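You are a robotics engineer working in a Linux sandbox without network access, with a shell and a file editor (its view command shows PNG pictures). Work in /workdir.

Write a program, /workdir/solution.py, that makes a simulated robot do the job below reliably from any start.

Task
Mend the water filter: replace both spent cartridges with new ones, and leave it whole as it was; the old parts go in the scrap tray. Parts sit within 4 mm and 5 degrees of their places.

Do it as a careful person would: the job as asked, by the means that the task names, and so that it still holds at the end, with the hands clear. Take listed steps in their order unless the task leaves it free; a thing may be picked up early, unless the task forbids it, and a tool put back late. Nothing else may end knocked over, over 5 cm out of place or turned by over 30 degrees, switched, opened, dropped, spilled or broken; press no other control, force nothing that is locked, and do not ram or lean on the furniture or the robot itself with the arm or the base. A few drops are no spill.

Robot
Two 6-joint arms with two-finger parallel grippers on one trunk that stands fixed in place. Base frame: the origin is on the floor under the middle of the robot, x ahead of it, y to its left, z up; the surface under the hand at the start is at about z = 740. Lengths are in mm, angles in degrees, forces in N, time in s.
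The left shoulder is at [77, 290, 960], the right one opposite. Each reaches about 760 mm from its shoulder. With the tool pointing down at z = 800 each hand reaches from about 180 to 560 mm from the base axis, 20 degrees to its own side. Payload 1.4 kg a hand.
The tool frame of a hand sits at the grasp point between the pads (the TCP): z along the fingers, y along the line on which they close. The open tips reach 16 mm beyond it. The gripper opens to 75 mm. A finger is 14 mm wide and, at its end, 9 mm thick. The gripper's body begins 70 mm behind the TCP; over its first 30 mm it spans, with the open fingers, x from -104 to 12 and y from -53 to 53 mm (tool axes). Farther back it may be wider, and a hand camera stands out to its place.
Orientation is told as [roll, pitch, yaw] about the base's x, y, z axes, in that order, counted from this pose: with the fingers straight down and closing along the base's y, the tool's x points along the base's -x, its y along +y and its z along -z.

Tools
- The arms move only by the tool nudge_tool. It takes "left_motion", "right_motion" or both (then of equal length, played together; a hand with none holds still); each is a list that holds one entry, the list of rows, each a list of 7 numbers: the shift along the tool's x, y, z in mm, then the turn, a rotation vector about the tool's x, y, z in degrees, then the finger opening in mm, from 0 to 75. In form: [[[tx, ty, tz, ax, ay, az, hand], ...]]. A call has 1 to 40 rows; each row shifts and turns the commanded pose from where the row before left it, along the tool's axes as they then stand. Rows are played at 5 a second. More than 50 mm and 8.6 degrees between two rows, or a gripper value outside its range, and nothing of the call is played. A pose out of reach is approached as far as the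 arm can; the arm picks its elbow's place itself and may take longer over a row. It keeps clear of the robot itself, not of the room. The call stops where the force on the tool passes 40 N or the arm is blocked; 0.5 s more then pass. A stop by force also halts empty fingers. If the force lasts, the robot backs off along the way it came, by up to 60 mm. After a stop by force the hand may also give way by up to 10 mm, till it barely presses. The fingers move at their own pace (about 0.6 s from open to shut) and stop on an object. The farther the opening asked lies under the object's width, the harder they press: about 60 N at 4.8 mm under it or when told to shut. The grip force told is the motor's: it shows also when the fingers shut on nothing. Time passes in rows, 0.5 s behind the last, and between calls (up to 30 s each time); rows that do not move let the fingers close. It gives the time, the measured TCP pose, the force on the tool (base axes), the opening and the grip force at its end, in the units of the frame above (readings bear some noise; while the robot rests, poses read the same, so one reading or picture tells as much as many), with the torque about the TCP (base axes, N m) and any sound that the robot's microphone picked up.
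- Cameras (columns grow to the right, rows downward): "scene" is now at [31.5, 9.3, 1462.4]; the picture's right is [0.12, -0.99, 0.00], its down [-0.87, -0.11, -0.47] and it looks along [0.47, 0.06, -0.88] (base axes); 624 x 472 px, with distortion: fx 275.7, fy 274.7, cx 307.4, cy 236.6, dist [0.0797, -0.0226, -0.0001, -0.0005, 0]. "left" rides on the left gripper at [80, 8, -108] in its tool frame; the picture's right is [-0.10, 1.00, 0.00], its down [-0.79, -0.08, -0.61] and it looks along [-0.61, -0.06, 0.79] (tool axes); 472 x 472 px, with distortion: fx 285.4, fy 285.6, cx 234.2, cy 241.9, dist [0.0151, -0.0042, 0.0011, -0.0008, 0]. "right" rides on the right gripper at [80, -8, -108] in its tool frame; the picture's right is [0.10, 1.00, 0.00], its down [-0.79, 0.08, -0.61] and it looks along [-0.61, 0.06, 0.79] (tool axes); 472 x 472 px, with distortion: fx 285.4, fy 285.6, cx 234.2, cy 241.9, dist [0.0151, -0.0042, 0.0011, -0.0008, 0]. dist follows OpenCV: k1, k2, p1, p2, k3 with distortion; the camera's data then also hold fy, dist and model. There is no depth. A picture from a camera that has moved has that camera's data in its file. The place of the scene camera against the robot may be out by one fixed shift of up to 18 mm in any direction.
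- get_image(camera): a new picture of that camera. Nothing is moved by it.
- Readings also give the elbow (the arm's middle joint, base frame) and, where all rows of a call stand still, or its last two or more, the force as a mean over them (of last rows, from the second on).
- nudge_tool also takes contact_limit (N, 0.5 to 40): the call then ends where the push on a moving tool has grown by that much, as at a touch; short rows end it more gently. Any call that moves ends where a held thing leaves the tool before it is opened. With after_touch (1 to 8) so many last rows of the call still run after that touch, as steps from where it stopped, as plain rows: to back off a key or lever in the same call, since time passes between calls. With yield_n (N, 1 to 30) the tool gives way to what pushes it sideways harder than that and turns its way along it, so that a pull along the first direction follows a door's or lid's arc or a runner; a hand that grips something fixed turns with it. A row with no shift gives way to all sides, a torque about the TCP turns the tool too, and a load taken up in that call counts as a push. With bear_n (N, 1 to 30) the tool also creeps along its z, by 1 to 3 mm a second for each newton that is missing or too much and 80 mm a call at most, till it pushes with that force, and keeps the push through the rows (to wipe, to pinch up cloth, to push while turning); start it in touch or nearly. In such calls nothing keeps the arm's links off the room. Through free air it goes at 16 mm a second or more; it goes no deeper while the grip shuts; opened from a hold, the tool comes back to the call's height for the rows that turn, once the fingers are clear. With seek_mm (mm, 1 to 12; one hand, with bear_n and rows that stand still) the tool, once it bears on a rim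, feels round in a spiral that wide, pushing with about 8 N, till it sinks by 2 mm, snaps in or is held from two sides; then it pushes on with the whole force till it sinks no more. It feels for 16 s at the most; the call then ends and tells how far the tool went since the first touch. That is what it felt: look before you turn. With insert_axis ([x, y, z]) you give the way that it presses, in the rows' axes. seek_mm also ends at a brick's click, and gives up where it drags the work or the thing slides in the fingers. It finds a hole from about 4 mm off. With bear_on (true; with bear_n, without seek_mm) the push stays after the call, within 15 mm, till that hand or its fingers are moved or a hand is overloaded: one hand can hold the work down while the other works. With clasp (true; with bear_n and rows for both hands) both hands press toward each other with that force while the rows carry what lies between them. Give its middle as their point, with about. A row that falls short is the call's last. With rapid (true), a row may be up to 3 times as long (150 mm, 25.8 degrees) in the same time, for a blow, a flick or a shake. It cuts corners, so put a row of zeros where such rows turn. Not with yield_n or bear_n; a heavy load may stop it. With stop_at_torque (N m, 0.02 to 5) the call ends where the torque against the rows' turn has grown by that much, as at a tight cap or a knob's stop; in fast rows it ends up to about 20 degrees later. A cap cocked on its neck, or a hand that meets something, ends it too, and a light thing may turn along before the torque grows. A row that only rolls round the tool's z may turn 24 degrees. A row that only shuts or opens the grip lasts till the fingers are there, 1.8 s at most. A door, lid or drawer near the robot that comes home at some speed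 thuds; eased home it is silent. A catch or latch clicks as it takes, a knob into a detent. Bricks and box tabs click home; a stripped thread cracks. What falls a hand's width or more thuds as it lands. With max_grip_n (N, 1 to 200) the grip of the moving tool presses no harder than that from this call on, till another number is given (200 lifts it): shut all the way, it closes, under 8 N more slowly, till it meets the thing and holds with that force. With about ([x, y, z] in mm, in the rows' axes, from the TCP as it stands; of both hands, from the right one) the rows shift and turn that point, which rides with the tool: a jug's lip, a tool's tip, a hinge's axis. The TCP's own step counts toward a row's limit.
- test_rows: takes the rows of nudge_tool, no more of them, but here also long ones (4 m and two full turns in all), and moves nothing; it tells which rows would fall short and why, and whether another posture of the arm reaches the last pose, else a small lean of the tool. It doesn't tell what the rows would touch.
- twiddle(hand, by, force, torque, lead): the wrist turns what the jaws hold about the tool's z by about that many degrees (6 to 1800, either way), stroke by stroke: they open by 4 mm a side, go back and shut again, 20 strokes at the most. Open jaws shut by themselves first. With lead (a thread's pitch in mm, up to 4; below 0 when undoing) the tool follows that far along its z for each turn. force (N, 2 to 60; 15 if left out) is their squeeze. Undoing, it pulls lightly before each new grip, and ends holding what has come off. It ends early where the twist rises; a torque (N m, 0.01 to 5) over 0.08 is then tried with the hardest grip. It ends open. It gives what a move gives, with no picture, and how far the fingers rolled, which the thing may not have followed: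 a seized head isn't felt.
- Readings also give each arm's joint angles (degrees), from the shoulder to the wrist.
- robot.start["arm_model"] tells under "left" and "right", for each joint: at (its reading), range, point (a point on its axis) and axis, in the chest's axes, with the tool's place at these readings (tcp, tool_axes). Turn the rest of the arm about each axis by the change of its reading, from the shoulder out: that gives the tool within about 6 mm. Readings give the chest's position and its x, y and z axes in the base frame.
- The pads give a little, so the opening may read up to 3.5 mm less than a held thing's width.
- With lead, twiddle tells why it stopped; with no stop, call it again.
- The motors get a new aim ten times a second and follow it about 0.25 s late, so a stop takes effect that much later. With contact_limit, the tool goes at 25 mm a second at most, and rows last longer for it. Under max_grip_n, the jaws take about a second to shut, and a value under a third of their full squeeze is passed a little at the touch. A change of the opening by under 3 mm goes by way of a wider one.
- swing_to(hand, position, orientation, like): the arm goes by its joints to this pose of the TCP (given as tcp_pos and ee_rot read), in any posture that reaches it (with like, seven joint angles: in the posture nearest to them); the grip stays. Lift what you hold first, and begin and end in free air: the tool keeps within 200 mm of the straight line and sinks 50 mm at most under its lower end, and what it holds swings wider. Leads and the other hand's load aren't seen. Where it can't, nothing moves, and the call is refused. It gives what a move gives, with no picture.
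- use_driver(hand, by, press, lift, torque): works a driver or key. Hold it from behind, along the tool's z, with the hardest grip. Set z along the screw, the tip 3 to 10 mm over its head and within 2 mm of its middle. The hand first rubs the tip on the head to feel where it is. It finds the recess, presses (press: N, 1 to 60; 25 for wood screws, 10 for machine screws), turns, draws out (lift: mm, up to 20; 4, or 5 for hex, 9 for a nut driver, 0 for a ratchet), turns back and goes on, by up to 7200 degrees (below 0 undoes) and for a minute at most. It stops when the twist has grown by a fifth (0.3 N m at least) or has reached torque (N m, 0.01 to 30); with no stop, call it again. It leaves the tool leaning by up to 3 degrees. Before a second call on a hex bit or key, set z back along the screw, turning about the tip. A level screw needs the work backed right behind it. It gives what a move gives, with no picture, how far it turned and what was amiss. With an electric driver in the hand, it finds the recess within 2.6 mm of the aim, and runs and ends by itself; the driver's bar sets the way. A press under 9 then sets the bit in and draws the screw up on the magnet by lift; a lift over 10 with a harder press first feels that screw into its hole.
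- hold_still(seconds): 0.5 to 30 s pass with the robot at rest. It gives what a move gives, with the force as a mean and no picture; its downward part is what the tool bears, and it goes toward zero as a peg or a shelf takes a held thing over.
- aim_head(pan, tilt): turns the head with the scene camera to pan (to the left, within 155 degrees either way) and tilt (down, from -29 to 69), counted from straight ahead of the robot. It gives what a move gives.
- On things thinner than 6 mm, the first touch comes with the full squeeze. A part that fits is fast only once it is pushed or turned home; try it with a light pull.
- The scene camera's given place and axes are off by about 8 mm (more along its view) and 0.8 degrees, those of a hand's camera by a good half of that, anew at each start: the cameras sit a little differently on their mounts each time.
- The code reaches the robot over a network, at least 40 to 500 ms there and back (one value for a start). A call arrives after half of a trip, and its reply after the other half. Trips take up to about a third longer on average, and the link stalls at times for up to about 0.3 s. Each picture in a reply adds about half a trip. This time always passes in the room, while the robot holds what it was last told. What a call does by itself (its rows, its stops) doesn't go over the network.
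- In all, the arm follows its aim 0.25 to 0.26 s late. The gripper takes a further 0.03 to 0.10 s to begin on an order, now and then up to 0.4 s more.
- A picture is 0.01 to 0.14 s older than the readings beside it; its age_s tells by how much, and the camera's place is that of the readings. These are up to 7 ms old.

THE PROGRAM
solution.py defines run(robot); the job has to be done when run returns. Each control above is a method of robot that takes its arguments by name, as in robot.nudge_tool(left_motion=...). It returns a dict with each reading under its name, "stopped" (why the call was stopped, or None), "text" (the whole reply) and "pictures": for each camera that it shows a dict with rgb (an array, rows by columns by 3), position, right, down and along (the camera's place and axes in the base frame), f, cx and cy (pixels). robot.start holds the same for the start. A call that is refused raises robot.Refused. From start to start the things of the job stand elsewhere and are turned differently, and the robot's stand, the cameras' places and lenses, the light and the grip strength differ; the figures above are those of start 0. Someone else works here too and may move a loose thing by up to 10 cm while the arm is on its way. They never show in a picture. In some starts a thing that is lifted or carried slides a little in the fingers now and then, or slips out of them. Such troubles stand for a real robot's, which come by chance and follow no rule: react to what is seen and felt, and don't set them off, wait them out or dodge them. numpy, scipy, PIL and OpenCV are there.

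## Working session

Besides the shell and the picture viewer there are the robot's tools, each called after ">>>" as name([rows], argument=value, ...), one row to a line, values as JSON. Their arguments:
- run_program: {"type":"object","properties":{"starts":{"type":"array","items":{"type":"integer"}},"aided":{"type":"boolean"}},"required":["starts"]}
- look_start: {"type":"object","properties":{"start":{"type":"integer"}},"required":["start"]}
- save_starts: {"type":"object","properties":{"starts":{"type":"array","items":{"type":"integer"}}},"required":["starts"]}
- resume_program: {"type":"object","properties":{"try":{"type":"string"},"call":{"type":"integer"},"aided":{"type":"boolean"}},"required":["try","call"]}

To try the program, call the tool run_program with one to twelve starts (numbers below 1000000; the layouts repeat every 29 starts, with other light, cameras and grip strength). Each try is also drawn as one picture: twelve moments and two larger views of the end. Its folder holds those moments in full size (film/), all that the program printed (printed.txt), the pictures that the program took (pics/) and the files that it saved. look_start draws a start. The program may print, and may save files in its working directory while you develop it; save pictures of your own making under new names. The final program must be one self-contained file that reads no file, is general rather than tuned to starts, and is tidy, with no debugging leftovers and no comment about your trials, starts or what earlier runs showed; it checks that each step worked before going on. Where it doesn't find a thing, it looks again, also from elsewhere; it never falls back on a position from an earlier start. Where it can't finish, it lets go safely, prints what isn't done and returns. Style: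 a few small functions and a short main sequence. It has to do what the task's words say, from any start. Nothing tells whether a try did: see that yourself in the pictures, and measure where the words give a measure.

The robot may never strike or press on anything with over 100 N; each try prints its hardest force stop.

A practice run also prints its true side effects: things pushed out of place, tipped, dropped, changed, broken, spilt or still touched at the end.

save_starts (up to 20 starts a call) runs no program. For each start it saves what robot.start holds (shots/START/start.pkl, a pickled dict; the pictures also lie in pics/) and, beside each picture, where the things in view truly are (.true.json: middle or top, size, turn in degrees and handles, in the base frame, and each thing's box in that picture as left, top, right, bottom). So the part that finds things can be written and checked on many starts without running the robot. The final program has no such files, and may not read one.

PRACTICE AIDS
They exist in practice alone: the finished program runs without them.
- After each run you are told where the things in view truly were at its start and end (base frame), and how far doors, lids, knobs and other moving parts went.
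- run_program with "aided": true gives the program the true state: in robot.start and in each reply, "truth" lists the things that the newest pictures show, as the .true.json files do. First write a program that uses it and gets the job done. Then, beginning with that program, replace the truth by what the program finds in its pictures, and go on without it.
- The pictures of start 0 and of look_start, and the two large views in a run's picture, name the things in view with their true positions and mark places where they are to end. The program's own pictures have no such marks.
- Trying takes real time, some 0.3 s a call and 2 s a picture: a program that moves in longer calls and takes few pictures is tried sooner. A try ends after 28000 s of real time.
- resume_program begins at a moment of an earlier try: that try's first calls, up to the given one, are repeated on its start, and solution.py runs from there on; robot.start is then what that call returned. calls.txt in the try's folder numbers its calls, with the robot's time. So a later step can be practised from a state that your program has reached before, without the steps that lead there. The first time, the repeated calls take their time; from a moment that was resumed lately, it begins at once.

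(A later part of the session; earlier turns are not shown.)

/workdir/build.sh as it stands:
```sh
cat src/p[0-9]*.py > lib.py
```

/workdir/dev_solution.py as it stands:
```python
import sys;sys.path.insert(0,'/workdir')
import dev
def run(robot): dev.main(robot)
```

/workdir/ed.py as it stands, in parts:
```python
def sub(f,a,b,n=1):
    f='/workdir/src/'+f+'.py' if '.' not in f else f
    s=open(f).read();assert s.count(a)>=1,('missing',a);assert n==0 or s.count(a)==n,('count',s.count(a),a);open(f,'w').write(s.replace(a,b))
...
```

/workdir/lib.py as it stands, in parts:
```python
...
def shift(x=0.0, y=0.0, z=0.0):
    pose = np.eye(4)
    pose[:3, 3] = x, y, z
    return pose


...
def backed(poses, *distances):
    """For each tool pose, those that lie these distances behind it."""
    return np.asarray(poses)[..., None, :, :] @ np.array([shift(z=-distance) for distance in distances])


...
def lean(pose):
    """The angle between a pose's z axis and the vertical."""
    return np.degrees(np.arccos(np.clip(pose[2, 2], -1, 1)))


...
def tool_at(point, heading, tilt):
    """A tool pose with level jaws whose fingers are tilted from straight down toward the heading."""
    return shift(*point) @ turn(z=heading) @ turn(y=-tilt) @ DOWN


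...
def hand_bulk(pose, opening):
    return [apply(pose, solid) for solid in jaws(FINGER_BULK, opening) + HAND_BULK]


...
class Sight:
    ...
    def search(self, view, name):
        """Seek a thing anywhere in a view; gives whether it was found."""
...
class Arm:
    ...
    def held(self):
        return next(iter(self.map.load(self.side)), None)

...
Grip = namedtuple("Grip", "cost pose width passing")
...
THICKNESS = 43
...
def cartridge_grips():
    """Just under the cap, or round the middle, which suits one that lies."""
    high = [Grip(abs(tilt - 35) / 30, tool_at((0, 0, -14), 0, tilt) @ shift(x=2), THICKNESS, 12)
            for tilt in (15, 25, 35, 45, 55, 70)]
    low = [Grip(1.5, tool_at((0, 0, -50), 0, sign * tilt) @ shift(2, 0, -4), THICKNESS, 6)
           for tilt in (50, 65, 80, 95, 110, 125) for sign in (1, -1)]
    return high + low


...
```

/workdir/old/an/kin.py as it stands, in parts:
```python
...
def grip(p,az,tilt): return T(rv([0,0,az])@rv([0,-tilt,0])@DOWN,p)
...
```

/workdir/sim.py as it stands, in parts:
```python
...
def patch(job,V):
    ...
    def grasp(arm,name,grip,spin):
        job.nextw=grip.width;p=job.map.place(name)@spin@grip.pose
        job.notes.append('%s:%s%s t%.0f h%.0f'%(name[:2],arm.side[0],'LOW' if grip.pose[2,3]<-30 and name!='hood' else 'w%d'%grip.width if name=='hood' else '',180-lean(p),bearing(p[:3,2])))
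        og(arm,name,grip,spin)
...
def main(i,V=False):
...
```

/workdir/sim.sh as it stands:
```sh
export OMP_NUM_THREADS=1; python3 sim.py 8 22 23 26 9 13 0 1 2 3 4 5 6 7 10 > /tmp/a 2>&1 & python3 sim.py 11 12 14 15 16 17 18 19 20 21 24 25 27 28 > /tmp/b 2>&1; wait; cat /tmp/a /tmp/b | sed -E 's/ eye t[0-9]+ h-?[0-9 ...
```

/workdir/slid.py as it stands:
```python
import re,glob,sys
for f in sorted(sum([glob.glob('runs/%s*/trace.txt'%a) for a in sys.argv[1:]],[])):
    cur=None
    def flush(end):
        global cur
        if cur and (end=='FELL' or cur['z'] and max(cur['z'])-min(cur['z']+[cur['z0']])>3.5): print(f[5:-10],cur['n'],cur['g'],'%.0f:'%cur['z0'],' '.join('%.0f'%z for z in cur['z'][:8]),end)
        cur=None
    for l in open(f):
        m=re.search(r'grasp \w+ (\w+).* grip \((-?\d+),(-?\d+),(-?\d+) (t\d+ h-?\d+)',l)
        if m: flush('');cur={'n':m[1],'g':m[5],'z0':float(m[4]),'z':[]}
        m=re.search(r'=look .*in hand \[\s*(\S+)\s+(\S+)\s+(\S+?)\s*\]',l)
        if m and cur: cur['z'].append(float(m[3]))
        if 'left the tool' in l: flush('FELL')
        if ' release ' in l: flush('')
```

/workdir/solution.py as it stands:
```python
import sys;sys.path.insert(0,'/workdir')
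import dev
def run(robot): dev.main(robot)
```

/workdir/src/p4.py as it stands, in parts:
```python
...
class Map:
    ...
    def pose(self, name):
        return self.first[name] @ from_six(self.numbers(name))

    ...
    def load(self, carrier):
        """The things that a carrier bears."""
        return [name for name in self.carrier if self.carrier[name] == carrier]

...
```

```bash
cd /workdir; cat ed.py; sh sim.sh > /tmp/sim_before.txt 2>&1; python3 - <<'E'
from ed import *
sub('p8','''    """Just under the cap, or round the middle, which suits one that lies."""
    high = [Grip(abs(tilt - 35) / 30, tool_at((0, 0, -14), 0, tilt) @ shift(x=2), THICKNESS, 12)
            for tilt in (15, 25, 35, 45, 55, 70)]
''','''    """Under the cap, best so deep that it has room to slide; or round the middle, which suits one that lies."""
    high = [Grip(cost + abs(tilt - 35) / 30, tool_at((0, 0, -depth), 0, tilt) @ shift(x=2), THICKNESS, 12)
            for depth, cost in ((28, 0), (14, 2)) for tilt in (15, 25, 35, 45, 55, 70)]
''')
E
sh build.sh; cat /tmp/sim_before.txt | cut -c1-200
```

```text
def sub(f,a,b,n=1):
    f='/workdir/src/'+f+'.py' if '.' not in f else f
    s=open(f).read();assert s.count(a)>=1,('missing',a);assert n==0 or s.count(a)==n,('count',s.count(a),a);open(f,'w').write(s.replace(a,b))
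def cut(f,a,b,new):
    f='/workdir/src/'+f+'.py' if '.' not in f else f
    s=open(f).read();i=s.index(a);j=s.index(b,i+1) if b else len(s);open(f,'w').write(s[:i]+new+s[j:])
8 19s 1132 ho:rw59 60>60| sp:r 25 E>25| sp:r 35 E>15| fr:l 35 E>35| fr:l 35 E>35| ho:rw59 60 E>60|
22 16s 1084 ho:rw59 60>60| sp:r 70 E>20| sp:r 55 E>5| fr:l 35 E>35| fr:lLOW 17 E>65| ho:rw59 60 E>60|
23 19s 1082 ho:rw59 50>50| sp:r 25 E>25| sp:r 35 E>15| fr:l 35 E>35| fr:lLOW 21 E>65| ho:rw59 50 E>50|
26 21s 1083 ho:rw59 40>40| sp:r 25 E>25| sp:r 35 E>15| fr:l 35 E>35| fr:l 45 E>45| ho:rw59 40 E>40|
9 22s 1101 ho:rw59 40>40| sp:r 15 E>35| sp:r 35 E>15| fr:l 35 E>35| fr:l 35 E>35| ho:rw59 40 E>40|
13 23s 1129 ho:rw59 30>30| sp:r 15 E>35| sp:r 35 E>15| fr:l 35 E>35| fr:l 35 E>35| ho:rw59 30 E>30|
0 46s 1217 ho:rw13 30>30| sp:r 15 E>35| sp:r 35 E>15| fr:r 35 E>35| fr:lLOW 20 fr:r 79 E>15| ho:rw13 30 E>30|
1 36s 1186 ho:rw59 60>60| sp:r 25 E>25| sp:r 35 E>15| fr:l 35 E>35| fr:lLOW 35 fr:r 71 E>55| ho:rw59 60 E>60|
2 32s 1186 ho:rw59 30>30| sp:r 15 E>35| sp:r 35 E>15| fr:l 35 E>35| fr:lLOW 19 fr:r 51 E>35| ho:rw59 30 E>30|
3 31s 1194 ho:rw59 30>30| sp:r 15 E>35| sp:r 45 E>5| fr:l 35 E>35| fr:lLOW 36 fr:r 62 E>35| ho:rw59 30 E>30|
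4 17s 1084 ho:rw59 60>60| sp:r 70 E>20| sp:r 55 E>5| fr:l 35 E>35| fr:l 35 E>35| ho:rw59 60 E>60|
5 18s 1093 ho:rw59 20>20| sp:r 15 E>35| sp:r 35 E>15| fr:l 35 E>35| fr:l 35 E>35| ho:rw59 20 E>20|
6 18s 1073 ho:rw59 40>40| sp:r 25 E>25| sp:r 35 E>15| fr:l 35 E>35| fr:l 35 E>35| ho:rw59 40 E>40|
7 18s 1083 ho:rw59 40>40| sp:r 15 E>35| sp:r 35 E>15| fr:l 35 E>35| fr:l 35 E>35| ho:rw59 40 E>40|
10 19s 1132 ho:rw59 30>30| sp:r 35 E>15| sp:r 45 E>5| fr:l 25 E>25| fr:r 35 E>35| ho:rw59 30 E>30|
11 18s 1086 ho:rw59 30>30| sp:r 15 E>35| sp:r 35 E>15| fr:l 35 E>35| fr:r 35 E>35| ho:rw59 30 E>30|
12 19s 1095 ho:rw59 50>50| sp:r 25 E>25| sp:r 35 E>15| fr:l 35 E>35| fr:l 45 E>45| ho:rw59 50 E>50|
14 20s 1114 ho:rw59 20>20| sp:r 35 E>15| sp:r 35 E>15| fr:l 35 E>35| fr:l 25 E>25| ho:rw59 20 E>20|
15 19s 1090 ho:rw59 30>30| sp:r 35 E>15| sp:r 35 E>15| fr:l 35 E>35| fr:l 35 E>35| ho:rw59 30 E>30|
16 20s 1113 ho:rw59 40>40| sp:r 15 E>35| sp:r 35 E>15| fr:l 35 E>35| fr:l 35 E>35| ho:rw59 40 E>40|
17 22s 1103 ho:rw59 30>30| sp:r 35 E>15| sp:r 55 E>5| fr:r 35 E>35| fr:l 35 E>35| ho:rw59 30 E>30|
18 36s 1182 ho:rw59 30>30| sp:r 15 E>35| sp:r 25 E>37| fr:l 35 E>35| fr:lLOW 19 fr:r 51 E>35| ho:rw59 30 E>30|
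19 18s 1091 ho:rw13 40>40| sp:r 15 E>35| sp:r 35 E>15| fr:l 35 E>35| fr:l 35 E>35| ho:rw13 40 E>40|
20 24s 1173 ho:rw59 30>30| sp:r 15 E>35| sp:r 45 E>17| fr:l 35 E>35| fr:lLOW 29 E>65| ho:rw59 30 E>30|
21 39s 1192 ho:rw59 30>30| sp:r 35 E>15| sp:r 35 E>15| fr:l 35 E>35| fr:lLOW 42 fr:r 62 E>35| ho:rw59 30 E>30|
24 17s 1075 ho:rw59 30>30| sp:r 15 E>35| sp:r 35 E>15| fr:l 35 E>35| fr:l 35 E>35| ho:rw59 30 E>30|
25 18s 1117 ho:rw13 30>30| sp:r 15 E>35| sp:r 45 E>5| fr:l 35 E>35| fr:l 35 E>35| ho:rw13 30 E>30|
27 16s 1117 ho:rw59 30>30| sp:r 15 E>35| sp:r 15 E>47| fr:l 35 E>35| fr:r 35 E>35| ho:rw59 30 E>30|
28 18s 1080 ho:rw59 30>30| sp:r 25 E>25| sp:r 35 E>15| fr:l 35 E>35| fr:l 35 E>35| ho:rw59 30 E>30|
```

```bash
cd /workdir; python3 - <<'E'
from ed import *
sub('sim.py',"""'LOW' if grip.pose[2,3]<-30 and name!='hood' else 'w%d'%grip.width if name=='hood' else ''""","""'LOW' if grip.pose[2,3]<-40 and name!='hood' else 'w%d'%grip.width if name=='hood' else 'SH' if grip.pose[2,3]>-20 else ''""")
E
sh sim.sh | cut -c1-200
```

```text
8 32s 1151 ho:rw59 60>60| sp:r 55 E>5| sp:r 55 E>5| fr:l 35 E>35| fr:l 45 E>45| ho:rw59 60 E>60|
22 35s 1091 ho:rw59 60>60| sp:r 70 E>20| sp:r 55 E>5| fr:l 35 E>35| fr:l 22 E>70| ho:rw59 60 E>60|
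23 27s 1090 ho:rw59 50>50| sp:r 55 E>5| sp:r 55 E>5| fr:l 35 E>35| fr:l 26 E>70| ho:rw59 50 E>50|
26 29s 1114 ho:rw59 40>40| sp:r 70 E>20| sp:r 45 E>5| fr:l 35 E>35| fr:l 45 E>45| ho:rw59 40 E>40|
9 22s 1082 ho:rw59 40>40| sp:r 15 E>35| sp:r 35 E>15| fr:l 35 E>35| fr:l 35 E>35| ho:rw59 40 E>40|
13 27s 1132 ho:rw59 30>30| sp:r 15 E>35| sp:r 35 E>15| fr:l 35 E>35| fr:l 35 E>35| ho:rw59 30 E>30|
0 50s 1222 ho:rw13 30>30| sp:r 15 E>35| sp:r 35 E>15| fr:r 35 E>35| fr:lLOW 20 fr:r 84 E>15| ho:rw13 30 E>30|
1 35s 1185 ho:rw59 60>60| sp:r 55 E>5| sp:r 55 E>5| fr:l 35 E>35| fr:lLOW 35 fr:r 71 E>55| ho:rw59 60 E>60|
2 29s 1192 ho:rw59 30>30| sp:r 15 E>35| sp:r 35 E>15| fr:l 35 E>35| fr:lLOW 34 fr:r 62 E>35| ho:rw59 30 E>30|
3 54s 1194 ho:rw59 30>30| sp:r 15 E>35| sp:r 35 E>15| fr:l 35 E>35| fr:lLOW 36 fr:r 62 E>35| ho:rw59 30 E>30|
4 22s 1086 ho:rw59 60>60| sp:r 70 E>20| sp:r 55 E>5| fr:l 35 E>35| fr:l 35 E>35| ho:rw59 60 E>60|
5 33s 1108 ho:rw59 20>20| sp:r 15 E>35| sp:r 35 E>15| fr:l 35 E>35| fr:l 35 E>35| ho:rw59 20 E>20|
6 28s 1079 ho:rw59 40>40| sp:r 15 E>35| sp:r 35 E>15| fr:l 35 E>35| fr:l 35 E>35| ho:rw59 40 E>40|
7 24s 1101 ho:rw59 40>40| sp:r 15 E>35| sp:r 35 E>15| fr:l 35 E>35| fr:l 35 E>35| ho:rw59 40 E>40|
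10 24s 1116 ho:rw59 30>30| sp:r 15 E>35| sp:r 35 E>15| fr:l 35 E>35| fr:r 35 E>35| ho:rw59 30 E>30|
11 33s 1065 ho:rw59 30>30| sp:r 15 E>35| sp:r 35 E>15| fr:l 35 E>35| fr:r 35 E>35| ho:rw59 30 E>30|
12 31s 1087 ho:rw59 50>50| sp:r 70 E>20| sp:r 55 E>5| fr:l 35 E>35| fr:l 45 E>45| ho:rw59 50 E>50|
14 31s 1104 ho:rw59 20>20| sp:r 15 E>35| sp:r 35 E>15| fr:l 35 E>35| fr:l 25 E>25| ho:rw59 20 E>20|
15 25s 1088 ho:rw59 30>30| sp:r 15 E>35| sp:r 35 E>15| fr:l 35 E>35| fr:l 35 E>35| ho:rw59 30 E>30|
16 22s 1122 ho:rw59 40>40| sp:r 15 E>35| sp:r 35 E>15| fr:l 35 E>35| fr:l 25 E>25| ho:rw59 40 E>40|
17 24s 1087 ho:rw59 30>30| sp:r 35 E>15| sp:r 45 E>5| fr:r 35 E>35| fr:l 35 E>35| ho:rw59 30 E>30|
18 39s 1183 ho:rw59 30>30| sp:r 15 E>35| sp:r 25 E>37| fr:l 35 E>35| fr:lLOW 19 fr:r 78 E>25| ho:rw59 30 E>30|
19 23s 1099 ho:rw13 40>40| sp:r 15 E>35| sp:r 35 E>15| fr:l 35 E>35| fr:l 35 E>35| ho:rw13 40 E>40|
20 27s 1142 ho:rw59 30>30| sp:r 15 E>35| sp:r 25 E>25| fr:l 35 E>35| fr:lLOW 29 E>65| ho:rw59 30 E>30|
21 31s 1184 ho:rw59 30>30| sp:r 55 E>5| sp:r 45 E>5| fr:l 35 E>35| fr:lLOW 42 fr:r 62 E>35| ho:rw59 30 E>30|
24 21s 1074 ho:rw59 30>30| sp:r 15 E>35| sp:r 35 E>15| fr:l 35 E>35| fr:l 35 E>35| ho:rw59 30 E>30|
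25 27s 1113 ho:rw13 30>30| sp:r 15 E>35| sp:r 35 E>15| fr:l 35 E>35| fr:l 35 E>35| ho:rw13 30 E>30|
27 25s 1106 ho:rw59 30>30| sp:r 15 E>35| sp:r 45 E>5| fr:l 35 E>35| fr:r 35 E>35| ho:rw59 30 E>30|
28 26s 1076 ho:rw59 30>30| sp:r 15 E>35| sp:r 35 E>15| fr:l 35 E>35| fr:l 35 E>35| ho:rw59 30 E>30|
```

```bash
cd /workdir; cat > g2.py <<'E'
from sim import *
import sim
om=lib.Job.meeting
def meeting(s,giver,taker,name,goals):
    r=om(s,giver,taker,name,goals);pose,grip,spin=r;held=s.map.pose(name)
    ours=[solid for p in backed(np.eye(4),0,35) for solid in hand_bulk(p,62)]
    print('  meet gap %.1f depth %.0f giver depth %.0f tilt %.0f'%(gap(ours,hand_bulk(held@spin@grip.pose,62)),grip.pose[2,3],inv(held)[2,3],180-lean(grip.pose)))
    return r
lib.Job.meeting=meeting
lib.print=lambda *a:0
for i in sys.argv[1:]: sim.main(int(i))
E
export OMP_NUM_THREADS=1; (python3 g2.py 0 1 2 | grep meet) & python3 g2.py 3 18 21 | grep meet; wait
```

```text
  meet gap 25.3 depth -29 giver depth -49 tilt 15
  meet gap 11.4 depth -30 giver depth -54 tilt 55
  meet gap 18.2 depth -29 giver depth -54 tilt 35
  meet gap 18.2 depth -29 giver depth -54 tilt 35
  meet gap 13.3 depth -29 giver depth -53 tilt 25
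  meet gap 18.2 depth -29 giver depth -54 tilt 35
```

```bash
cd /workdir; grep -n -E "hood|left the tool|TROUBLE|jaws 0" runs/041_start135/trace.txt | cut -c1-170 | head -70
```

```text
18: 16   49  take_off_hood 
19: 16   49   pick hood
20: 16   49    grasp right hood (448,8,910 t40 h69) grip (4,-0,140 t40 h180)
31: 27   73     =jaws 0 F[-2 -3  1] w12.7
45: 46  110   release hood at [ 521.2 -559.1  739.8] lean 0
62: 58  135     =jaws 0 F[ 1 -1  1] w43.1
99: 98  229     =jaws 0 F[2 1 0] w42.8
136:132  304     =jaws 0 F[-1  1  1] w43.0
166:166  360    =look left fir hod try let fr1 ERR hood(-1,-5,1|-1)
183:180  388     =jaws 0 F[0 0 1] w42.9
216:211  437  put_on_hood 
217:211  437   pick hood
219:212  444    grasp right hood (519,-556,880 t40 h-32) grip (4,-0,140 t40 h180)
230:226  468     =jaws 0 F[0 1 1] w13.3
232:228  473    !! stopped in row 7 (right hand): the held thing left the tool; the commanded pose is now the measured one None 
233:228  473    TROUBLE the right arm was stopped
235:233  478   =jaws 0 F[ 0 -1  1] w0.2
237:234  480  put_on_hood 
239:236  483   =look right hod(8,-24,-2|4) ERR hood(-5,4,2|0)
240:236  483   pick hood
241:236  483    grasp right hood (542,-592,882 t39 h-30) grip (4,-0,140 t40 h180)
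252:244  499     =jaws 0 F[-3  2  0] w13.2
254:246  503    !! stopped in row 8 (right hand): the held thing left the tool; the commanded pose is now the measured one None 
255:246  503    TROUBLE the right arm was stopped
257:251  509   =jaws 0 F[ 2 -2  1] w0.0
259:252  511  put_on_hood 
262:254  514   pick hood
263:254  514    grasp right hood (550,-599,881 t49 h-30) grip (5,-0,139 t50 h180)
274:265  534     =jaws 0 F[ 2 -1  0] w13.4
275:266  536    !! stopped in row 7 (right hand): the held thing left the tool; the commanded pose is now the measured one None 
276:266  536    TROUBLE the right arm was stopped
278:271  542   =jaws 0 F[0 1 0] w0.0
280:272  544  put_on_hood 
283:274  547   pick hood
284:274  547    grasp right hood (554,-604,882 t50 h-30) grip (5,-0,139 t50 h180)
295:291  574     =jaws 0 F[-2  1  0] w13.1
297:293  579    !! stopped in row 7 (right hand): the held thing left the tool; the commanded pose is now the measured one None 
298:293  579    TROUBLE the right arm was stopped
300:298  585   =jaws 0 F[-1  1  0] w0.0
302:299  586  put_on_hood 
304:301  590   =look right hod(12,3,-3|4) ERR hood(-4,-1,2|0)
305:301  590   pick hood
306:301  590    grasp right hood (584,-610,881 t50 h-31) grip (5,-0,139 t50 h180)
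317:312  610     =jaws 0 F[ 2 -1  1] w12.9
325:319  624   !! stopped in row 6 (right hand): the held thing left the tool; the commanded pose is now the measured one None 
326:319  624   TROUBLE the right arm was stopped
328:324  629   =jaws 0 F[0 0 0] w0.1
331:326  633  put_on_hood 
333:328  637   =look right hod(23,-8,-3|3) ERR hood(-6,-2,1|-1)
334:328  637   pick hood
335:328  637    grasp right hood (554,-572,881 t40 h-39) grip (4,-0,140 t40 h180)
346:337  653     =jaws 0 F[-4  2  1] w13.0
373:360  696   release hood at [449.5  15.5 768.4] lean 0
378:364  700   mount hood [array([0.8, 1.2, 0.4])]
```

```bash
cd /workdir; cat > ff.py <<'E'
import pickle,glob,re,sys
import numpy as np
for f in sorted(sum([glob.glob('runs/%s*/trace.txt'%a) for a in sys.argv[1:]],[])):
    T=open(f).read().split('\n');L=None;out=[]
    for i,l in enumerate(T):
        m=re.search(r'grasp (\w+) hood.* grip \((-?\d+),(-?\d+),(-?\d+) t(\d+) h(-?\d+)',l)
        if m and abs(int(m[6]))!=90:
            for j in range(i,min(i+25,len(T))):
                if '=jaws 0 ' in T[j]:
                    L=L or pickle.load(open(f.replace('trace.txt','log.pkl'),'rb'));c=int(T[j].split()[0]);r=L[c][2]
                    rest=next((x for x in T[j:] if 'left the tool' in x or ' release ' in x),'')
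                    out.append('t%s %.0fN w%.1f %s'%(m[5],r[m[1]+'_finger_force'],r[m[1]+'_width'],'FELL' if 'left' in rest and 'tool' in rest else ''));break
    if out: print(f[5:-10],out)
E
python3 ff.py 02 03 04; sed -n '219,233p;241,255p' runs/041_start135/trace.txt | cut -c1-150
```

```text
020_start48 ['t40 58N w13.3 FELL']
030_start107 ['t30 56N w13.1 ']
032_start123 ['t40 54N w13.4 ', 't40 54N w13.4 ', 't40 54N w13.1 ']
033_start135 ['t40 58N w13.0 FELL']
033_start141 ['t30 53N w13.3 ', 't30 54N w13.4 ']
037_start135 ['t40 57N w13.2 ']
038_start145 ['t30 60N w13.0 ', 't30 60N w13.2 ', 't30 60N w13.0 ']
039_start170 ['t30 54N w13.2 ', 't30 54N w13.1 ']
039_start174 ['t30 60N w13.1 ', 't30 60N w13.0 ']
039_start181 ['t40 54N w13.2 ', 't40 54N w13.1 ']
040_start193 ['t40 58N w13.4 ', 't40 58N w13.3 ']
041_start135 ['t40 58N w12.7 ', 't40 58N w13.3 FELL', 't40 58N w13.2 FELL', 't50 58N w13.4 FELL', 't50 58N w13.1 FELL', 't50 58N w12.9 FELL', 't40 58N w13.0 ']
041_start145 ['t30 60N w13.1 ', 't30 60N w13.2 ']
212  444    grasp right hood (519,-556,880 t40 h-32) grip (4,-0,140 t40 h180)
213  445     =jaws 32 F[0 0 1] w31.8
214  450     =travel (476,-529,941 t40 h-32) r miss [-3.  -1.8 -3.2] [0.3 0.5 0.1] F[-2  0 -2] w31.8
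215  452     =move (476,-529,941 t40 h-32) r miss [-2.2 -0.8 -2.8] [0.  0.3 0. ] F[ 0 -1 -1] w31.8
215  452     =settle r miss [-2.2 -0.8 -2.8] [0.  0.3 0. ] F[ 0 -1 -1] w31.8
216  452     =look right hod ERR 
217  454     =move (500,-545,907 t40 h-31) r miss [-1.1  1.8 -1.1] [-0.4  0.3  0.1] F[-1  1  0] w31.8
219  457     =settle r miss [-0.7  0.1  0.5] [-0.2  0.1  0.2] F[-2  0 -1] w31.8
220  457     =look right hod ERR 
221  460     =move (519,-556,880 t40 h-31) r miss [-1.7  0.1  0.2] [ 0.   0.2 -0.1] F[ 0  0 -1] w31.8
225  466     =settle r miss [-1.   0.4 -0.5] [ 0.   0.2 -0.1] F[-1  1  0] w31.8
226  468     =jaws 0 F[0 1 1] w13.3
227  470    =move (519,-556,905 t40 h-31) r miss [ 3.1 -1.4 -0.6] [-0.  -0.4 -0. ] F[ 1 -2 -2] w13.3
228  473    !! stopped in row 7 (right hand): the held thing left the tool; the commanded pose is now the measured one None 
228  473    TROUBLE the right arm was stopped
236  483    grasp right hood (542,-592,882 t39 h-30) grip (4,-0,140 t40 h180)
237  487     =jaws 32 F[ 0 -1  0] w32.0
238  490     =travel (499,-566,944 t39 h-30) r miss [ 0.5 -0.3 -1.4] [ 0.2 -0.  -0.1] F[-2  1 -2] w32.0
239  491     =move (499,-566,944 t39 h-30) r miss [ 1.6 -0.1  1.5] [-0.3 -0.2 -0.1] F[ 0 -1  0] w32.0
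239  491     =settle r miss [ 1.6 -0.1  1.5] [-0.3 -0.2 -0.1] F[ 0 -1  0] w32.0
240  491     =look right hod(2,-4,-1|0) ERR 
241  494     =move (525,-584,908 t39 h-31) r miss [-0.4  0.7 -0.8] [-0.2  0.1  0.2] F[ 1 -1  0] w32.0
241  494     =settle r miss [-0.4  0.7 -0.8] [-0.2  0.1  0.2] F[ 1 -1  0] w32.0
242  494     =look right hod ERR 
243  497     =move (544,-595,880 t39 h-31) r miss [ 0.8 -0.3  1. ] [-0.1 -0.3  0.2] F[-2  2 -1] w32.0
243  497     =settle r miss [ 0.8 -0.3  1. ] [-0.1 -0.3  0.2] F[-2  2 -1] w32.0
244  499     =jaws 0 F[-3  2  0] w13.2
245  501    =move (545,-596,907 t40 h-31) r miss [ 1.8 -0.9 -2.4] [ 0.  -0.2 -0. ] F[-2  0 -2] w13.2
246  503    !! stopped in row 8 (right hand): the held thing left the tool; the commanded pose is now the measured one None 
246  503    TROUBLE the right arm was stopped
```

```bash
cd /workdir; cmp solution.py dev_solution.py && echo dev
```

```text
dev
```

>>> run_program(starts=[194,195,196,197,198,199,200,201,202,203,204,205], aided=true)

```text
start 194: the program ran to its end; ended at 555 s after 271 calls; force stops 0; side effects: none; picture: runs/042_start194/film.png
truly, at the start (base frame, mm): water filter middle [349.0, -59.0, 828.0], turned -96.0 degrees; filter hood middle [356.0, -38.0, 839.0], turned -96.0 degrees; fresh cartridge middle [409.0, 164.0, 762.0], turned 132.0 degrees; fresh cartridge middle [232.0, 15.0, 794.0], turned -4.0 degrees; spent cartridge middle [360.0, -1.0, 825.0], turned -96.0 degrees; spent cartridge middle [352.0, -75.0, 825.0], turned -96.0 degrees; filter scrap top [335.0, -290.0, 744.0], turned -90.0 degrees; scrap tray middle [335.0, -290.0, 755.0], turned -90.0 degrees; filter leaflet middle [551.0, -56.0, 873.0], turned -84.0 degrees; cartridge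 holder middle [334.0, 153.0, 751.0], turned -92.0 degrees; door lever middle [692.0, 462.0, 1021.0], turned to -0.0 degrees (shut 0.0, open 40.0)
truly, at the end (base frame, mm): water filter middle [349.0, -59.0, 828.0], turned -96.0 degrees; filter hood middle [354.0, -38.0, 839.0], turned -96.0 degrees; fresh cartridge middle [359.0, -2.0, 825.0], turned 54.0 degrees; fresh cartridge middle [351.0, -76.0, 825.0], turned 50.0 degrees; spent cartridge middle [311.0, -287.0, 766.0], turned 2.0 degrees; spent cartridge middle [383.0, -276.0, 766.0], turned 180.0 degrees; filter scrap top [335.0, -289.0, 744.0], turned -89.0 degrees; scrap tray middle [335.0, -289.0, 755.0], turned -89.0 degrees; cartridge holder middle [332.0, 153.0, 751.0], turned -92.0 degrees; door lever middle [692.0, 462.0, 1021.0], turned to -0.0 degrees (shut 0.0, open 40.0)
truly, parts that move: door lever turns from 0 (shut) to 40 (open) degrees: -0 at the start, -0 to -0 on the way, -0 at the end

calls 272 t 554.5 cpu 107

start 195: the program ran to its end; ended at 624 s after 283 calls; force stops 0; side effects: none; picture: runs/042_start195/film.png
truly, at the start (base frame, mm): water filter middle [440.0, -13.0, 828.0], turned -58.0 degrees; filter hood middle [433.0, 8.0, 839.0], turned -58.0 degrees; fresh cartridge middle [596.0, 238.0, 762.0], turned -86.0 degrees; fresh cartridge middle [406.0, 193.0, 794.0], turned 40.0 degrees; spent cartridge middle [413.0, 40.0, 825.0], turned -58.0 degrees; spent cartridge middle [452.0, -23.0, 825.0], turned -58.0 degrees; filter scrap top [435.0, -240.0, 744.0], turned -90.0 degrees; scrap tray middle [435.0, -240.0, 755.0], turned -90.0 degrees; cartridge holder middle [495.0, 204.0, 751.0], turned -87.0 degrees; filter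 leaflet middle [669.0, -29.0, 873.0], turned -90.0 degrees
truly, at the end (base frame, mm): water filter middle [439.0, -14.0, 828.0], turned -57.0 degrees; filter hood middle [430.0, 7.0, 839.0], turned -57.0 degrees; fresh cartridge middle [411.0, 38.0, 825.0], turned -117.0 degrees; fresh cartridge middle [451.0, -24.0, 825.0], turned 41.0 degrees; spent cartridge middle [430.0, -281.0, 766.0], turned -88.0 degrees; spent cartridge middle [406.0, -197.0, 766.0], turned -91.0 degrees; filter scrap top [434.0, -240.0, 744.0], turned -90.0 degrees; scrap tray middle [434.0, -240.0, 755.0], turned -90.0 degrees; cartridge holder middle [495.0, 204.0, 751.0], turned -87.0 degrees
truly, parts that move: door lever turns from 0 (shut) to 40 (open) degrees: -0 at the start, -0 to -0 on the way, -0 at the end

calls 284 t 624.0 cpu 119

start 196: the program ran to its end; ended at 642 s after 273 calls; force stops 0; side effects: none; picture: runs/042_start196/film.png
truly, at the start (base frame, mm): water filter middle [505.0, 62.0, 828.0], turned -88.0 degrees; filter hood middle [509.0, 84.0, 839.0], turned -88.0 degrees; fresh cartridge middle [605.0, 329.0, 782.0], turned 56.0 degrees; fresh cartridge middle [437.0, 240.0, 794.0], turned 48.0 degrees; spent cartridge middle [507.0, 121.0, 825.0], turned -88.0 degrees; spent cartridge middle [510.0, 47.0, 825.0], turned -88.0 degrees; filter scrap top [485.0, -140.0, 744.0], turned -90.0 degrees; cartridge holder middle [520.0, 300.0, 751.0], turned -90.0 degrees; scrap tray middle [485.0, -140.0, 755.0], turned -90.0 degrees; filter leaflet middle [719.0, 130.0, 873.0], turned -91.0 degrees
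truly, at the end (base frame, mm): water filter middle [500.0, 61.0, 828.0], turned -85.0 degrees; filter hood middle [503.0, 82.0, 839.0], turned -85.0 degrees; fresh cartridge middle [500.0, 118.0, 825.0], turned -25.0 degrees; fresh cartridge middle [507.0, 45.0, 825.0], turned -22.0 degrees; spent cartridge middle [530.0, -100.0, 778.0], turned -94.0 degrees; spent cartridge middle [466.0, -169.0, 766.0], turned -88.0 degrees; filter scrap top [485.0, -140.0, 744.0], turned -90.0 degrees; cartridge holder middle [520.0, 300.0, 751.0], turned -90.0 degrees
28 the right arm was stopped;
calls 274 t 642.1 cpu 109

start 197: the program ran to its end; ended at 577 s after 271 calls; force stops 0; side effects: none; picture: runs/042_start197/film.png
truly, at the start (base frame, mm): water filter middle [435.0, 64.0, 828.0], turned -91.0 degrees; filter hood middle [440.0, 86.0, 839.0], turned -91.0 degrees; fresh cartridge middle [551.0, 65.0, 794.0], turned -19.0 degrees; fresh cartridge middle [603.0, 234.0, 783.0], turned -70.0 degrees; spent cartridge middle [441.0, 123.0, 825.0], turned -91.0 degrees; spent cartridge middle [440.0, 49.0, 825.0], turned -91.0 degrees; filter scrap top [485.0, -140.0, 744.0], turned -90.0 degrees; cartridge holder middle [520.0, 300.0, 751.0], turned -90.0 degrees; scrap tray middle [485.0, -140.0, 755.0], turned -90.0 degrees; filter leaflet middle [715.0, 85.0, 873.0], turned -90.0 degrees
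truly, at the end (base frame, mm): water filter middle [435.0, 64.0, 828.0], turned -91.0 degrees; filter hood middle [440.0, 84.0, 839.0], turned -92.0 degrees; fresh cartridge middle [439.0, 48.0, 825.0], turned -66.0 degrees; fresh cartridge middle [441.0, 122.0, 825.0], turned -141.0 degrees; spent cartridge middle [531.0, -140.0, 766.0], turned -180.0 degrees; spent cartridge middle [437.0, -126.0, 766.0], turned 0.0 degrees; filter scrap top [485.0, -139.0, 744.0], turned -90.0 degrees; cartridge holder middle [520.0, 300.0, 751.0], turned -90.0 degrees

calls 272 t 577.1 cpu 103

start 198: the program ran to its end; ended at 524 s after 249 calls; force stops 0; side effects: none; picture: runs/042_start198/film.png
truly, at the start (base frame, mm): water filter middle [396.0, -24.0, 828.0], turned -81.0 degrees; filter hood middle [397.0, -2.0, 839.0], turned -81.0 degrees; fresh cartridge middle [512.0, 190.0, 794.0], turned 24.0 degrees; fresh cartridge middle [400.0, 155.0, 794.0], turned 110.0 degrees; spent cartridge middle [391.0, 34.0, 825.0], turned -81.0 degrees; spent cartridge middle [403.0, -39.0, 825.0], turned -81.0 degrees; filter scrap top [435.0, -240.0, 744.0], turned -90.0 degrees; scrap tray middle [435.0, -240.0, 755.0], turned -90.0 degrees; cartridge holder middle [470.0, 200.0, 751.0], turned -90.0 degrees; filter leaflet middle [663.0, -34.0, 873.0], turned -88.0 degrees
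truly, at the end (base frame, mm): water filter middle [396.0, -24.0, 828.0], turned -81.0 degrees; filter hood middle [397.0, -2.0, 839.0], turned -81.0 degrees; fresh cartridge middle [402.0, -39.0, 825.0], turned -13.0 degrees; fresh cartridge middle [391.0, 34.0, 825.0], turned 103.0 degrees; spent cartridge middle [488.0, -248.0, 766.0], turned 179.0 degrees; spent cartridge middle [394.0, -227.0, 766.0], turned -1.0 degrees; filter scrap top [435.0, -240.0, 744.0], turned -90.0 degrees; scrap tray middle [435.0, -240.0, 755.0], turned -90.0 degrees; cartridge holder middle [470.0, 200.0, 751.0], turned -90.0 degrees

calls 250 t 524.0 cpu 97

start 199: the program ran to its end; ended at 574 s after 242 calls; force stops 0; side effects: none; picture: runs/042_start199/film.png
truly, at the start (base frame, mm): water filter middle [347.0, 6.0, 828.0], turned -92.0 degrees; filter hood middle [353.0, 28.0, 839.0], turned -92.0 degrees; fresh cartridge middle [314.0, 287.0, 794.0], turned -128.0 degrees; fresh cartridge middle [451.0, -54.0, 794.0], turned -50.0 degrees; spent cartridge middle [354.0, 65.0, 825.0], turned -92.0 degrees; spent cartridge middle [351.0, -9.0, 825.0], turned -92.0 degrees; filter scrap top [385.0, -190.0, 744.0], turned -90.0 degrees; scrap tray middle [385.0, -190.0, 755.0], turned -90.0 degrees; cartridge holder middle [420.0, 250.0, 751.0], turned -90.0 degrees; filter leaflet middle [613.0, 72.0, 873.0], turned -93.0 degrees
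truly, at the end (base frame, mm): water filter middle [347.0, 6.0, 828.0], turned -92.0 degrees; filter hood middle [352.0, 28.0, 839.0], turned -91.0 degrees; fresh cartridge middle [351.0, -10.0, 825.0], turned 81.0 degrees; fresh cartridge middle [353.0, 64.0, 825.0], turned -22.0 degrees; spent cartridge middle [350.0, -183.0, 766.0], turned -179.0 degrees; spent cartridge middle [443.0, -177.0, 766.0], turned 0.0 degrees; filter scrap top [385.0, -189.0, 744.0], turned -90.0 degrees; cartridge holder middle [420.0, 250.0, 751.0], turned -90.0 degrees; scrap tray middle [385.0, -189.0, 755.0], turned -90.0 degrees

calls 243 t 573.9 cpu 103

start 200: the program ran to its end; ended at 598 s after 237 calls; force stops 0; side effects: none; picture: runs/042_start200/film.png
truly, at the start (base frame, mm): water filter middle [400.0, 67.0, 828.0], turned -77.0 degrees; filter hood middle [400.0, 89.0, 839.0], turned -77.0 degrees; fresh cartridge middle [364.0, 349.0, 794.0], turned -55.0 degrees; fresh cartridge middle [587.0, 353.0, 794.0], turned 111.0 degrees; spent cartridge middle [392.0, 125.0, 825.0], turned -77.0 degrees; spent cartridge middle [409.0, 53.0, 825.0], turned -77.0 degrees; filter scrap top [385.0, -140.0, 744.0], turned -90.0 degrees; scrap tray middle [385.0, -140.0, 755.0], turned -90.0 degrees; cartridge holder middle [420.0, 300.0, 751.0], turned -90.0 degrees; filter leaflet middle [606.0, 97.0, 873.0], turned -90.0 degrees
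truly, at the end (base frame, mm): water filter middle [396.0, 64.0, 828.0], turned -74.0 degrees; filter hood middle [393.0, 87.0, 839.0], turned -74.0 degrees; fresh cartridge middle [404.0, 51.0, 825.0], turned -69.0 degrees; fresh cartridge middle [384.0, 122.0, 825.0], turned 81.0 degrees; spent cartridge middle [337.0, -133.0, 766.0], turned -1.0 degrees; spent cartridge middle [430.0, -126.0, 766.0], turned 180.0 degrees; filter scrap top [385.0, -139.0, 744.0], turned -90.0 degrees; cartridge holder middle [420.0, 300.0, 751.0], turned -90.0 degrees; scrap tray middle [385.0, -139.0, 755.0], turned -90.0 degrees
truly, parts that move: door lever turns from 0 (shut) to 40 (open) degrees: -0 at the start, -0 to -0 on the way, -0 at the end

calls 238 t 597.6 cpu 101

start 201: the program ran to its end; ended at 492 s after 231 calls; force stops 0; side effects: none; picture: runs/042_start201/film.png
truly, at the start (base frame, mm): water filter middle [343.0, 10.0, 828.0], turned -85.0 degrees; filter hood middle [346.0, 32.0, 839.0], turned -85.0 degrees; fresh cartridge middle [421.0, 323.0, 794.0], turned -72.0 degrees; fresh cartridge middle [277.0, 188.0, 794.0], turned 138.0 degrees; spent cartridge middle [342.0, 68.0, 825.0], turned -85.0 degrees; spent cartridge middle [349.0, -5.0, 825.0], turned -85.0 degrees; filter scrap top [335.0, -190.0, 744.0], turned -90.0 degrees; cartridge holder middle [370.0, 250.0, 751.0], turned -90.0 degrees; scrap tray middle [335.0, -190.0, 755.0], turned -90.0 degrees; filter leaflet middle [564.0, 66.0, 873.0], turned -90.0 degrees
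truly, at the end (base frame, mm): water filter middle [343.0, 10.0, 828.0], turned -85.0 degrees; filter hood middle [347.0, 33.0, 839.0], turned -85.0 degrees; fresh cartridge middle [349.0, -5.0, 825.0], turned -157.0 degrees; fresh cartridge middle [341.0, 68.0, 825.0], turned 113.0 degrees; spent cartridge middle [283.0, -154.0, 798.0], turned -104.0 degrees; spent cartridge middle [374.0, -178.0, 766.0], turned -179.0 degrees; filter scrap top [335.0, -190.0, 744.0], turned -90.0 degrees; cartridge holder middle [370.0, 250.0, 751.0], turned -90.0 degrees; scrap tray middle [335.0, -190.0, 755.0], turned -90.0 degrees
truly, parts that move: door lever turns from 0 (shut) to 40 (open) degrees: -0 at the start, -0 to -0 on the way, -0 at the end

calls 232 t 492.1 cpu 109

start 202: the program ran to its end; ended at 498 s after 242 calls; force stops 0; side effects: none; picture: runs/042_start202/film.png
truly, at the start (base frame, mm): water filter middle [406.0, -71.0, 828.0], turned -82.0 degrees; filter hood middle [407.0, -49.0, 839.0], turned -82.0 degrees; fresh cartridge middle [363.0, 177.0, 794.0], turned 28.0 degrees; fresh cartridge middle [562.0, 193.0, 794.0], turned 165.0 degrees; spent cartridge middle [403.0, -12.0, 825.0], turned -82.0 degrees; spent cartridge middle [412.0, -86.0, 825.0], turned -82.0 degrees; filter scrap top [435.0, -290.0, 744.0], turned -90.0 degrees; scrap tray middle [435.0, -290.0, 755.0], turned -90.0 degrees; filter leaflet middle [653.0, -69.0, 873.0], turned -93.0 degrees; cartridge holder middle [470.0, 150.0, 751.0], turned -90.0 degrees
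truly, at the end (base frame, mm): water filter middle [406.0, -71.0, 828.0], turned -82.0 degrees; filter hood middle [407.0, -48.0, 839.0], turned -82.0 degrees; fresh cartridge middle [412.0, -86.0, 825.0], turned 16.0 degrees; fresh cartridge middle [402.0, -12.0, 825.0], turned 128.0 degrees; spent cartridge middle [486.0, -294.0, 766.0], turned 178.0 degrees; spent cartridge middle [387.0, -277.0, 766.0], turned 0.0 degrees; filter scrap top [435.0, -289.0, 744.0], turned -90.0 degrees; scrap tray middle [435.0, -289.0, 755.0], turned -90.0 degrees

calls 243 t 497.9 cpu 103

start 203: the program ran to its end; ended at 610 s after 279 calls; force stops 0; side effects: none; picture: runs/042_start203/film.png
truly, at the start (base frame, mm): water filter middle [383.0, -38.0, 828.0], turned -104.0 degrees; filter hood middle [393.0, -18.0, 839.0], turned -104.0 degrees; fresh cartridge middle [320.0, 189.0, 794.0], turned -78.0 degrees; fresh cartridge middle [357.0, 278.0, 762.0], turned 52.0 degrees; spent cartridge middle [401.0, 18.0, 825.0], turned -104.0 degrees; spent cartridge middle [384.0, -54.0, 825.0], turned -104.0 degrees; filter scrap top [385.0, -240.0, 744.0], turned -90.0 degrees; cartridge holder middle [438.0, 179.0, 751.0], turned -87.0 degrees; scrap tray middle [385.0, -240.0, 755.0], turned -90.0 degrees; filter leaflet middle [602.0, -39.0, 873.0], turned -94.0 degrees
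truly, at the end (base frame, mm): water filter middle [383.0, -38.0, 828.0], turned -104.0 degrees; filter hood middle [392.0, -17.0, 839.0], turned -103.0 degrees; fresh cartridge middle [401.0, 18.0, 825.0], turned -107.0 degrees; fresh cartridge middle [384.0, -54.0, 825.0], turned -94.0 degrees; spent cartridge middle [429.0, -241.0, 766.0], turned -179.0 degrees; spent cartridge middle [334.0, -227.0, 766.0], turned 1.0 degrees; filter scrap top [385.0, -240.0, 744.0], turned -90.0 degrees; scrap tray middle [385.0, -240.0, 755.0], turned -90.0 degrees; cartridge holder middle [438.0, 179.0, 751.0], turned -87.0 degrees

calls 280 t 610.0 cpu 124

start 204: the program ran to its end; ended at 685 s after 347 calls; force stops 0; side effects: none; picture: runs/042_start204/film.png
truly, at the start (base frame, mm): water filter middle [487.0, 25.0, 828.0], turned -103.0 degrees; filter hood middle [497.0, 45.0, 839.0], turned -103.0 degrees; fresh cartridge middle [422.0, 289.0, 794.0], turned 37.0 degrees; fresh cartridge middle [565.0, 150.0, 762.0], turned 48.0 degrees; spent cartridge middle [505.0, 81.0, 825.0], turned -103.0 degrees; spent cartridge middle [489.0, 9.0, 825.0], turned -103.0 degrees; filter scrap top [485.0, -190.0, 744.0], turned -90.0 degrees; scrap tray middle [485.0, -190.0, 755.0], turned -90.0 degrees; cartridge holder middle [525.0, 250.0, 751.0], turned -114.0 degrees; filter leaflet middle [712.0, 28.0, 873.0], turned -92.0 degrees
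truly, at the end (base frame, mm): water filter middle [485.0, 25.0, 828.0], turned -101.0 degrees; filter hood middle [493.0, 46.0, 839.0], turned -101.0 degrees; fresh cartridge middle [486.0, 8.0, 825.0], turned -35.0 degrees; fresh cartridge middle [500.0, 81.0, 825.0], turned -39.0 degrees; spent cartridge middle [471.0, -159.0, 766.0], turned -93.0 degrees; spent cartridge middle [458.0, -223.0, 766.0], turned -98.0 degrees; filter scrap top [485.0, -190.0, 744.0], turned -90.0 degrees; cartridge holder middle [525.0, 250.0, 751.0], turned -114.0 degrees; scrap tray middle [485.0, -190.0, 755.0], turned -90.0 degrees
110 tray is not where it was; 247 fresh 2 does not sit right;
calls 348 t 684.9 cpu 133

start 205: the program ran to its end; ended at 655 s after 279 calls; force stops 0; side effects: none; picture: runs/042_start205/film.png
truly, at the start (base frame, mm): water filter middle [377.0, -20.0, 828.0], turned -82.0 degrees; filter hood middle [379.0, 2.0, 839.0], turned -82.0 degrees; fresh cartridge middle [527.0, 249.0, 794.0], turned 38.0 degrees; fresh cartridge middle [487.0, 276.0, 762.0], turned 120.0 degrees; spent cartridge middle [374.0, 39.0, 825.0], turned -82.0 degrees; spent cartridge middle [384.0, -34.0, 825.0], turned -82.0 degrees; filter scrap top [385.0, -240.0, 744.0], turned -90.0 degrees; scrap tray middle [385.0, -240.0, 755.0], turned -90.0 degrees; cartridge holder middle [401.0, 203.0, 751.0], turned -88.0 degrees
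truly, at the end (base frame, mm): water filter middle [377.0, -20.0, 828.0], turned -82.0 degrees; filter hood middle [377.0, 2.0, 839.0], turned -82.0 degrees; fresh cartridge middle [383.0, -35.0, 825.0], turned 1.0 degrees; fresh cartridge middle [373.0, 38.0, 825.0], turned -17.0 degrees; spent cartridge middle [334.0, -247.0, 766.0], turned 179.0 degrees; spent cartridge middle [430.0, -227.0, 766.0], turned 180.0 degrees; filter scrap top [385.0, -240.0, 744.0], turned -90.0 degrees; scrap tray middle [385.0, -240.0, 755.0], turned -90.0 degrees; cartridge holder middle [401.0, 203.0, 751.0], turned -88.0 degrees
truly, parts that move: door lever turns from 0 (shut) to 40 (open) degrees: -0 at the start, -0 to -0 on the way, -0 at the end

calls 280 t 655.0 cpu 122
```

```bash
cd /workdir; cat fin.py lf.py ins.py; python3 fin.py 042; python3 ins.py 042; python3 slid.py 042
```

```text
"""final offsets from the truth in aided runs"""
import pickle,sys,glob,numpy as np,os
def R(a): a=np.radians(a);return np.array([[np.cos(a),-np.sin(a)],[np.sin(a),np.cos(a)]])
for d in sorted(sum([glob.glob('runs/%s*'%a) for a in sys.argv[1:]],[])):
    if not os.path.exists(d+'/log.pkl'): continue
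    L=pickle.load(open(d+'/log.pkl','rb'));T=[r['truth'] for n,k,r in L if 'truth' in r]
    if not T: continue
    def get(T,n): return [t for t in T if t['name']==n]
    t0=next(t for t in T if get(t,'water filter') and get(t,'filter hood') and len(get(t,'spent cartridge'))==2)
    t1=next((t for t in T[::-1] if get(t,'water filter') and get(t,'filter hood') and len(get(t,'fresh cartridge'))==2),None)
    def rel(T,t): f=get(T,'water filter')[0];return np.r_[R(-f['yaw'])@(np.array(t['centre'])-f['centre'])[:2],t['centre'][2]]
    out=[]
    for t in get(t1,'fresh cartridge'): out.append('%.1f/%d'%(min(np.linalg.norm(rel(t1,t)-rel(t0,s)) for s in get(t0,'spent cartridge')),t['tilt']))
    h=get(t1,'filter hood')[0];out.append('hood %.1f/%d/%d'%(np.linalg.norm(rel(t1,h)-rel(t0,get(t0,'filter hood')[0])),h['yaw']-get(t1,'water filter')[0]['yaw'],h['tilt']))
    f0,f1=get(t0,'water filter')[0],get(t1,'water filter')[0]
    out.append('filter %.0f/%d'%(np.linalg.norm(np.subtract(f0['centre'],f1['centre'])),f1['yaw']-f0['yaw']))
    print(d[5:],*out)
"""hood lifts: grip, depth, slides"""
from off import *
import glob
rows=[]
for d in sorted(sum([glob.glob('runs/%s*'%a) for a in sys.argv[1:]],[])):
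    try: L=pickle.load(open(d+'/log.pkl','rb'))
    except Exception: continue
    for s in SIDES:
        cur=None
        for k,(n,kw,r) in enumerate(L):
            if n!='nudge_tool' or s+'_motion' not in kw or 'truth' not in r: continue
            shut=kw[s+'_motion'][0][-1][6]==0;w=r[s+'_width'];T=read_tool(r,s)
            h=[t for t in r['truth'] if t['name']=='filter hood']
            if cur is None and shut and h and (abs(w-13)<3 or abs(w-59)<3): cur=dict(k=k,w=w,F=r[s+'_finger_force'],z=T[2,3]-h[0]['centre'][2],z0=T[2,3],s=[],tilt=180-lean(T))
            elif cur and (not shut or w<5 or r['stopped']):
                rows.append((d[5:],cur,'FELL@%d+%.0f'%(k-cur['k'],T[2,3]-cur['z0']) if shut else ''));cur=None
            elif cur and h: cur['s'].append(T[2,3]-h[0]['centre'][2]-cur['z'])
bad={r[0].split('start')[1] for r in rows if r[2] or r[1]['s'] and max(r[1]['s'][:3])>6}
for w in (13,59):
    X=[r for r in rows if abs(r[1]['w']-w)<3];print(w,len(X),'fell',sum(bool(r[2]) for r in X),'| in troubled starts',len([r for r in X if r[0].split('start')[1] in bad]))
for d,c,e in rows:
    if e or abs(c['w']-13)<3: print(d,c['k'],'w%.1f F%.0f t%.0f'%(c['w'],c['F'],c['tilt']),np.round(c['s'][:3]),e)
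"""cartridge truth during presses"""
from off import *
import glob,re
def presses(d):
    L=pickle.load(open(d+'/log.pkl','rb'))
    for k,(n,kw,r) in enumerate(L):
        if 'snap' in (r.get('heard') or ''): yield L,k,list(kw)[0].split('_')[0]
def near(r,s):
    ts=[t for t in r.get('truth',[]) if t['name']=='fresh cartridge']
    return min(ts,key=lambda t:norm(np.subtract(t['centre'],r[s+'_tcp_pos'])[:2])) if ts else None
if __name__=='__main__':
  if sys.argv[1]=='v':
    for L,k,s in presses('runs/'+sys.argv[2]):
        for j in range(k-int(sys.argv[3]),k+4):
            n,kw,r=L[j]
            if n!='nudge_tool': continue
            t=near(r,s);T=read_tool(r,s)
            print(j,T[:3,3],'tilt %.1f'%(180-lean(T)),np.round(r[s+'_wrist_force']),t['centre'],t['tilt'],r.get('heard') or '')
  else:
    rows=[]
    for d in sorted(sum([glob.glob('runs/%s*'%a) for a in sys.argv[1:]],[])):
        try:
            for L,k,s in presses(d):
                t=near(L[k+3][2],s)
                if t: rows.append((180-lean(read_tool(L[k][2],s)),t['tilt'],t['centre'][2]))
        except Exception as e: pass
    rows=np.array(rows)
    for a,b in ((0,30),(30,42),(42,52),(52,62),(62,120)):
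        x=rows[(rows[:,0]>=a)&(rows[:,0]<b)];print(a,b,len(x),np.bincount(x[:,1].astype(int)) if len(x) else '',np.unique(x[:,2],return_counts=True))
042_start194 1.4/1 1.4/1 hood 2.0/0/0 filter 0/0
042_start195 0.5/0 0.3/1 hood 1.6/0/0 filter 1/1
042_start196 2.3/1 1.8/0 hood 1.2/0/0 filter 5/3
042_start197 1.4/1 1.0/1 hood 2.0/-1/0 filter 0/0
042_start198 1.0/0 0.0/1 hood 0.0/0/0 filter 0/0
042_start199 1.0/1 1.4/1 hood 1.0/1/0 filter 0/0
042_start200 1.8/1 1.1/0 hood 2.1/0/0 filter 5/3
042_start201 0.0/1 1.0/1 hood 1.4/0/0 filter 0/0
042_start202 0.0/0 1.0/1 hood 1.0/0/0 filter 0/0
042_start203 0.0/1 0.0/0 hood 1.4/1/0 filter 0/0
042_start204 1.9/1 1.2/1 hood 1.5/0/0 filter 2/2
042_start205 1.4/1 1.4/1 hood 2.0/0/0 filter 0/0
0 30 3 [1 2] (array([825.]), array([3]))
30 42 17 [ 3 14] (array([825.]), array([17]))
42 52 2 [1 0 0 1] (array([825.]), array([2]))
52 62 0  (array([], dtype=float64), array([], dtype=int64))
62 120 3 [0 3] (array([825.]), array([3]))
042_start195 hood t30 h90 141: 141 148 148 
042_start195 spent t55 h0 -30: -29 -29 -29 -34 -32 
042_start195 fresh t35 h0 -29: -54 -54 -29 -28 -28 -28 -28 -28 
042_start196 hood t60 h90 138:  FELL
042_start196 hood t60 h90 138: 140 147 147 147 147 147 147 147 
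042_start198 spent t15 h0 -29: -25 -27 -27 -28 -28 
042_start198 hood t30 h90 141: 141 147 147 147 146 147 147 147 
042_start201 spent t15 h0 -29: -24 -28 -28 -29 -30 
042_start202 hood t30 h90 141: 143 150 150 
042_start202 hood t30 h90 141: 140 148 147 148 147 148 148 148 
042_start203 spent t15 h0 -29: -16 -7 -6 -7 -6 
042_start203 fresh t15 h0 -29: -48 -48 -28 -29 -29 -29 -30 -30 
042_start203 hood t30 h180 141: 142 145 146 147 147 147 148 148 
042_start204 spent t55 h0 -30: -33 -33 -33 -29 -29 -30 -30 -30 
042_start204 fresh t45 h0 -29: -57 -57 -27 -27 -27 -25 -25 -22 
042_start205 fresh t35 h0 -29: -52 -53 -29 -30 -30 -30 -30 -30 
```

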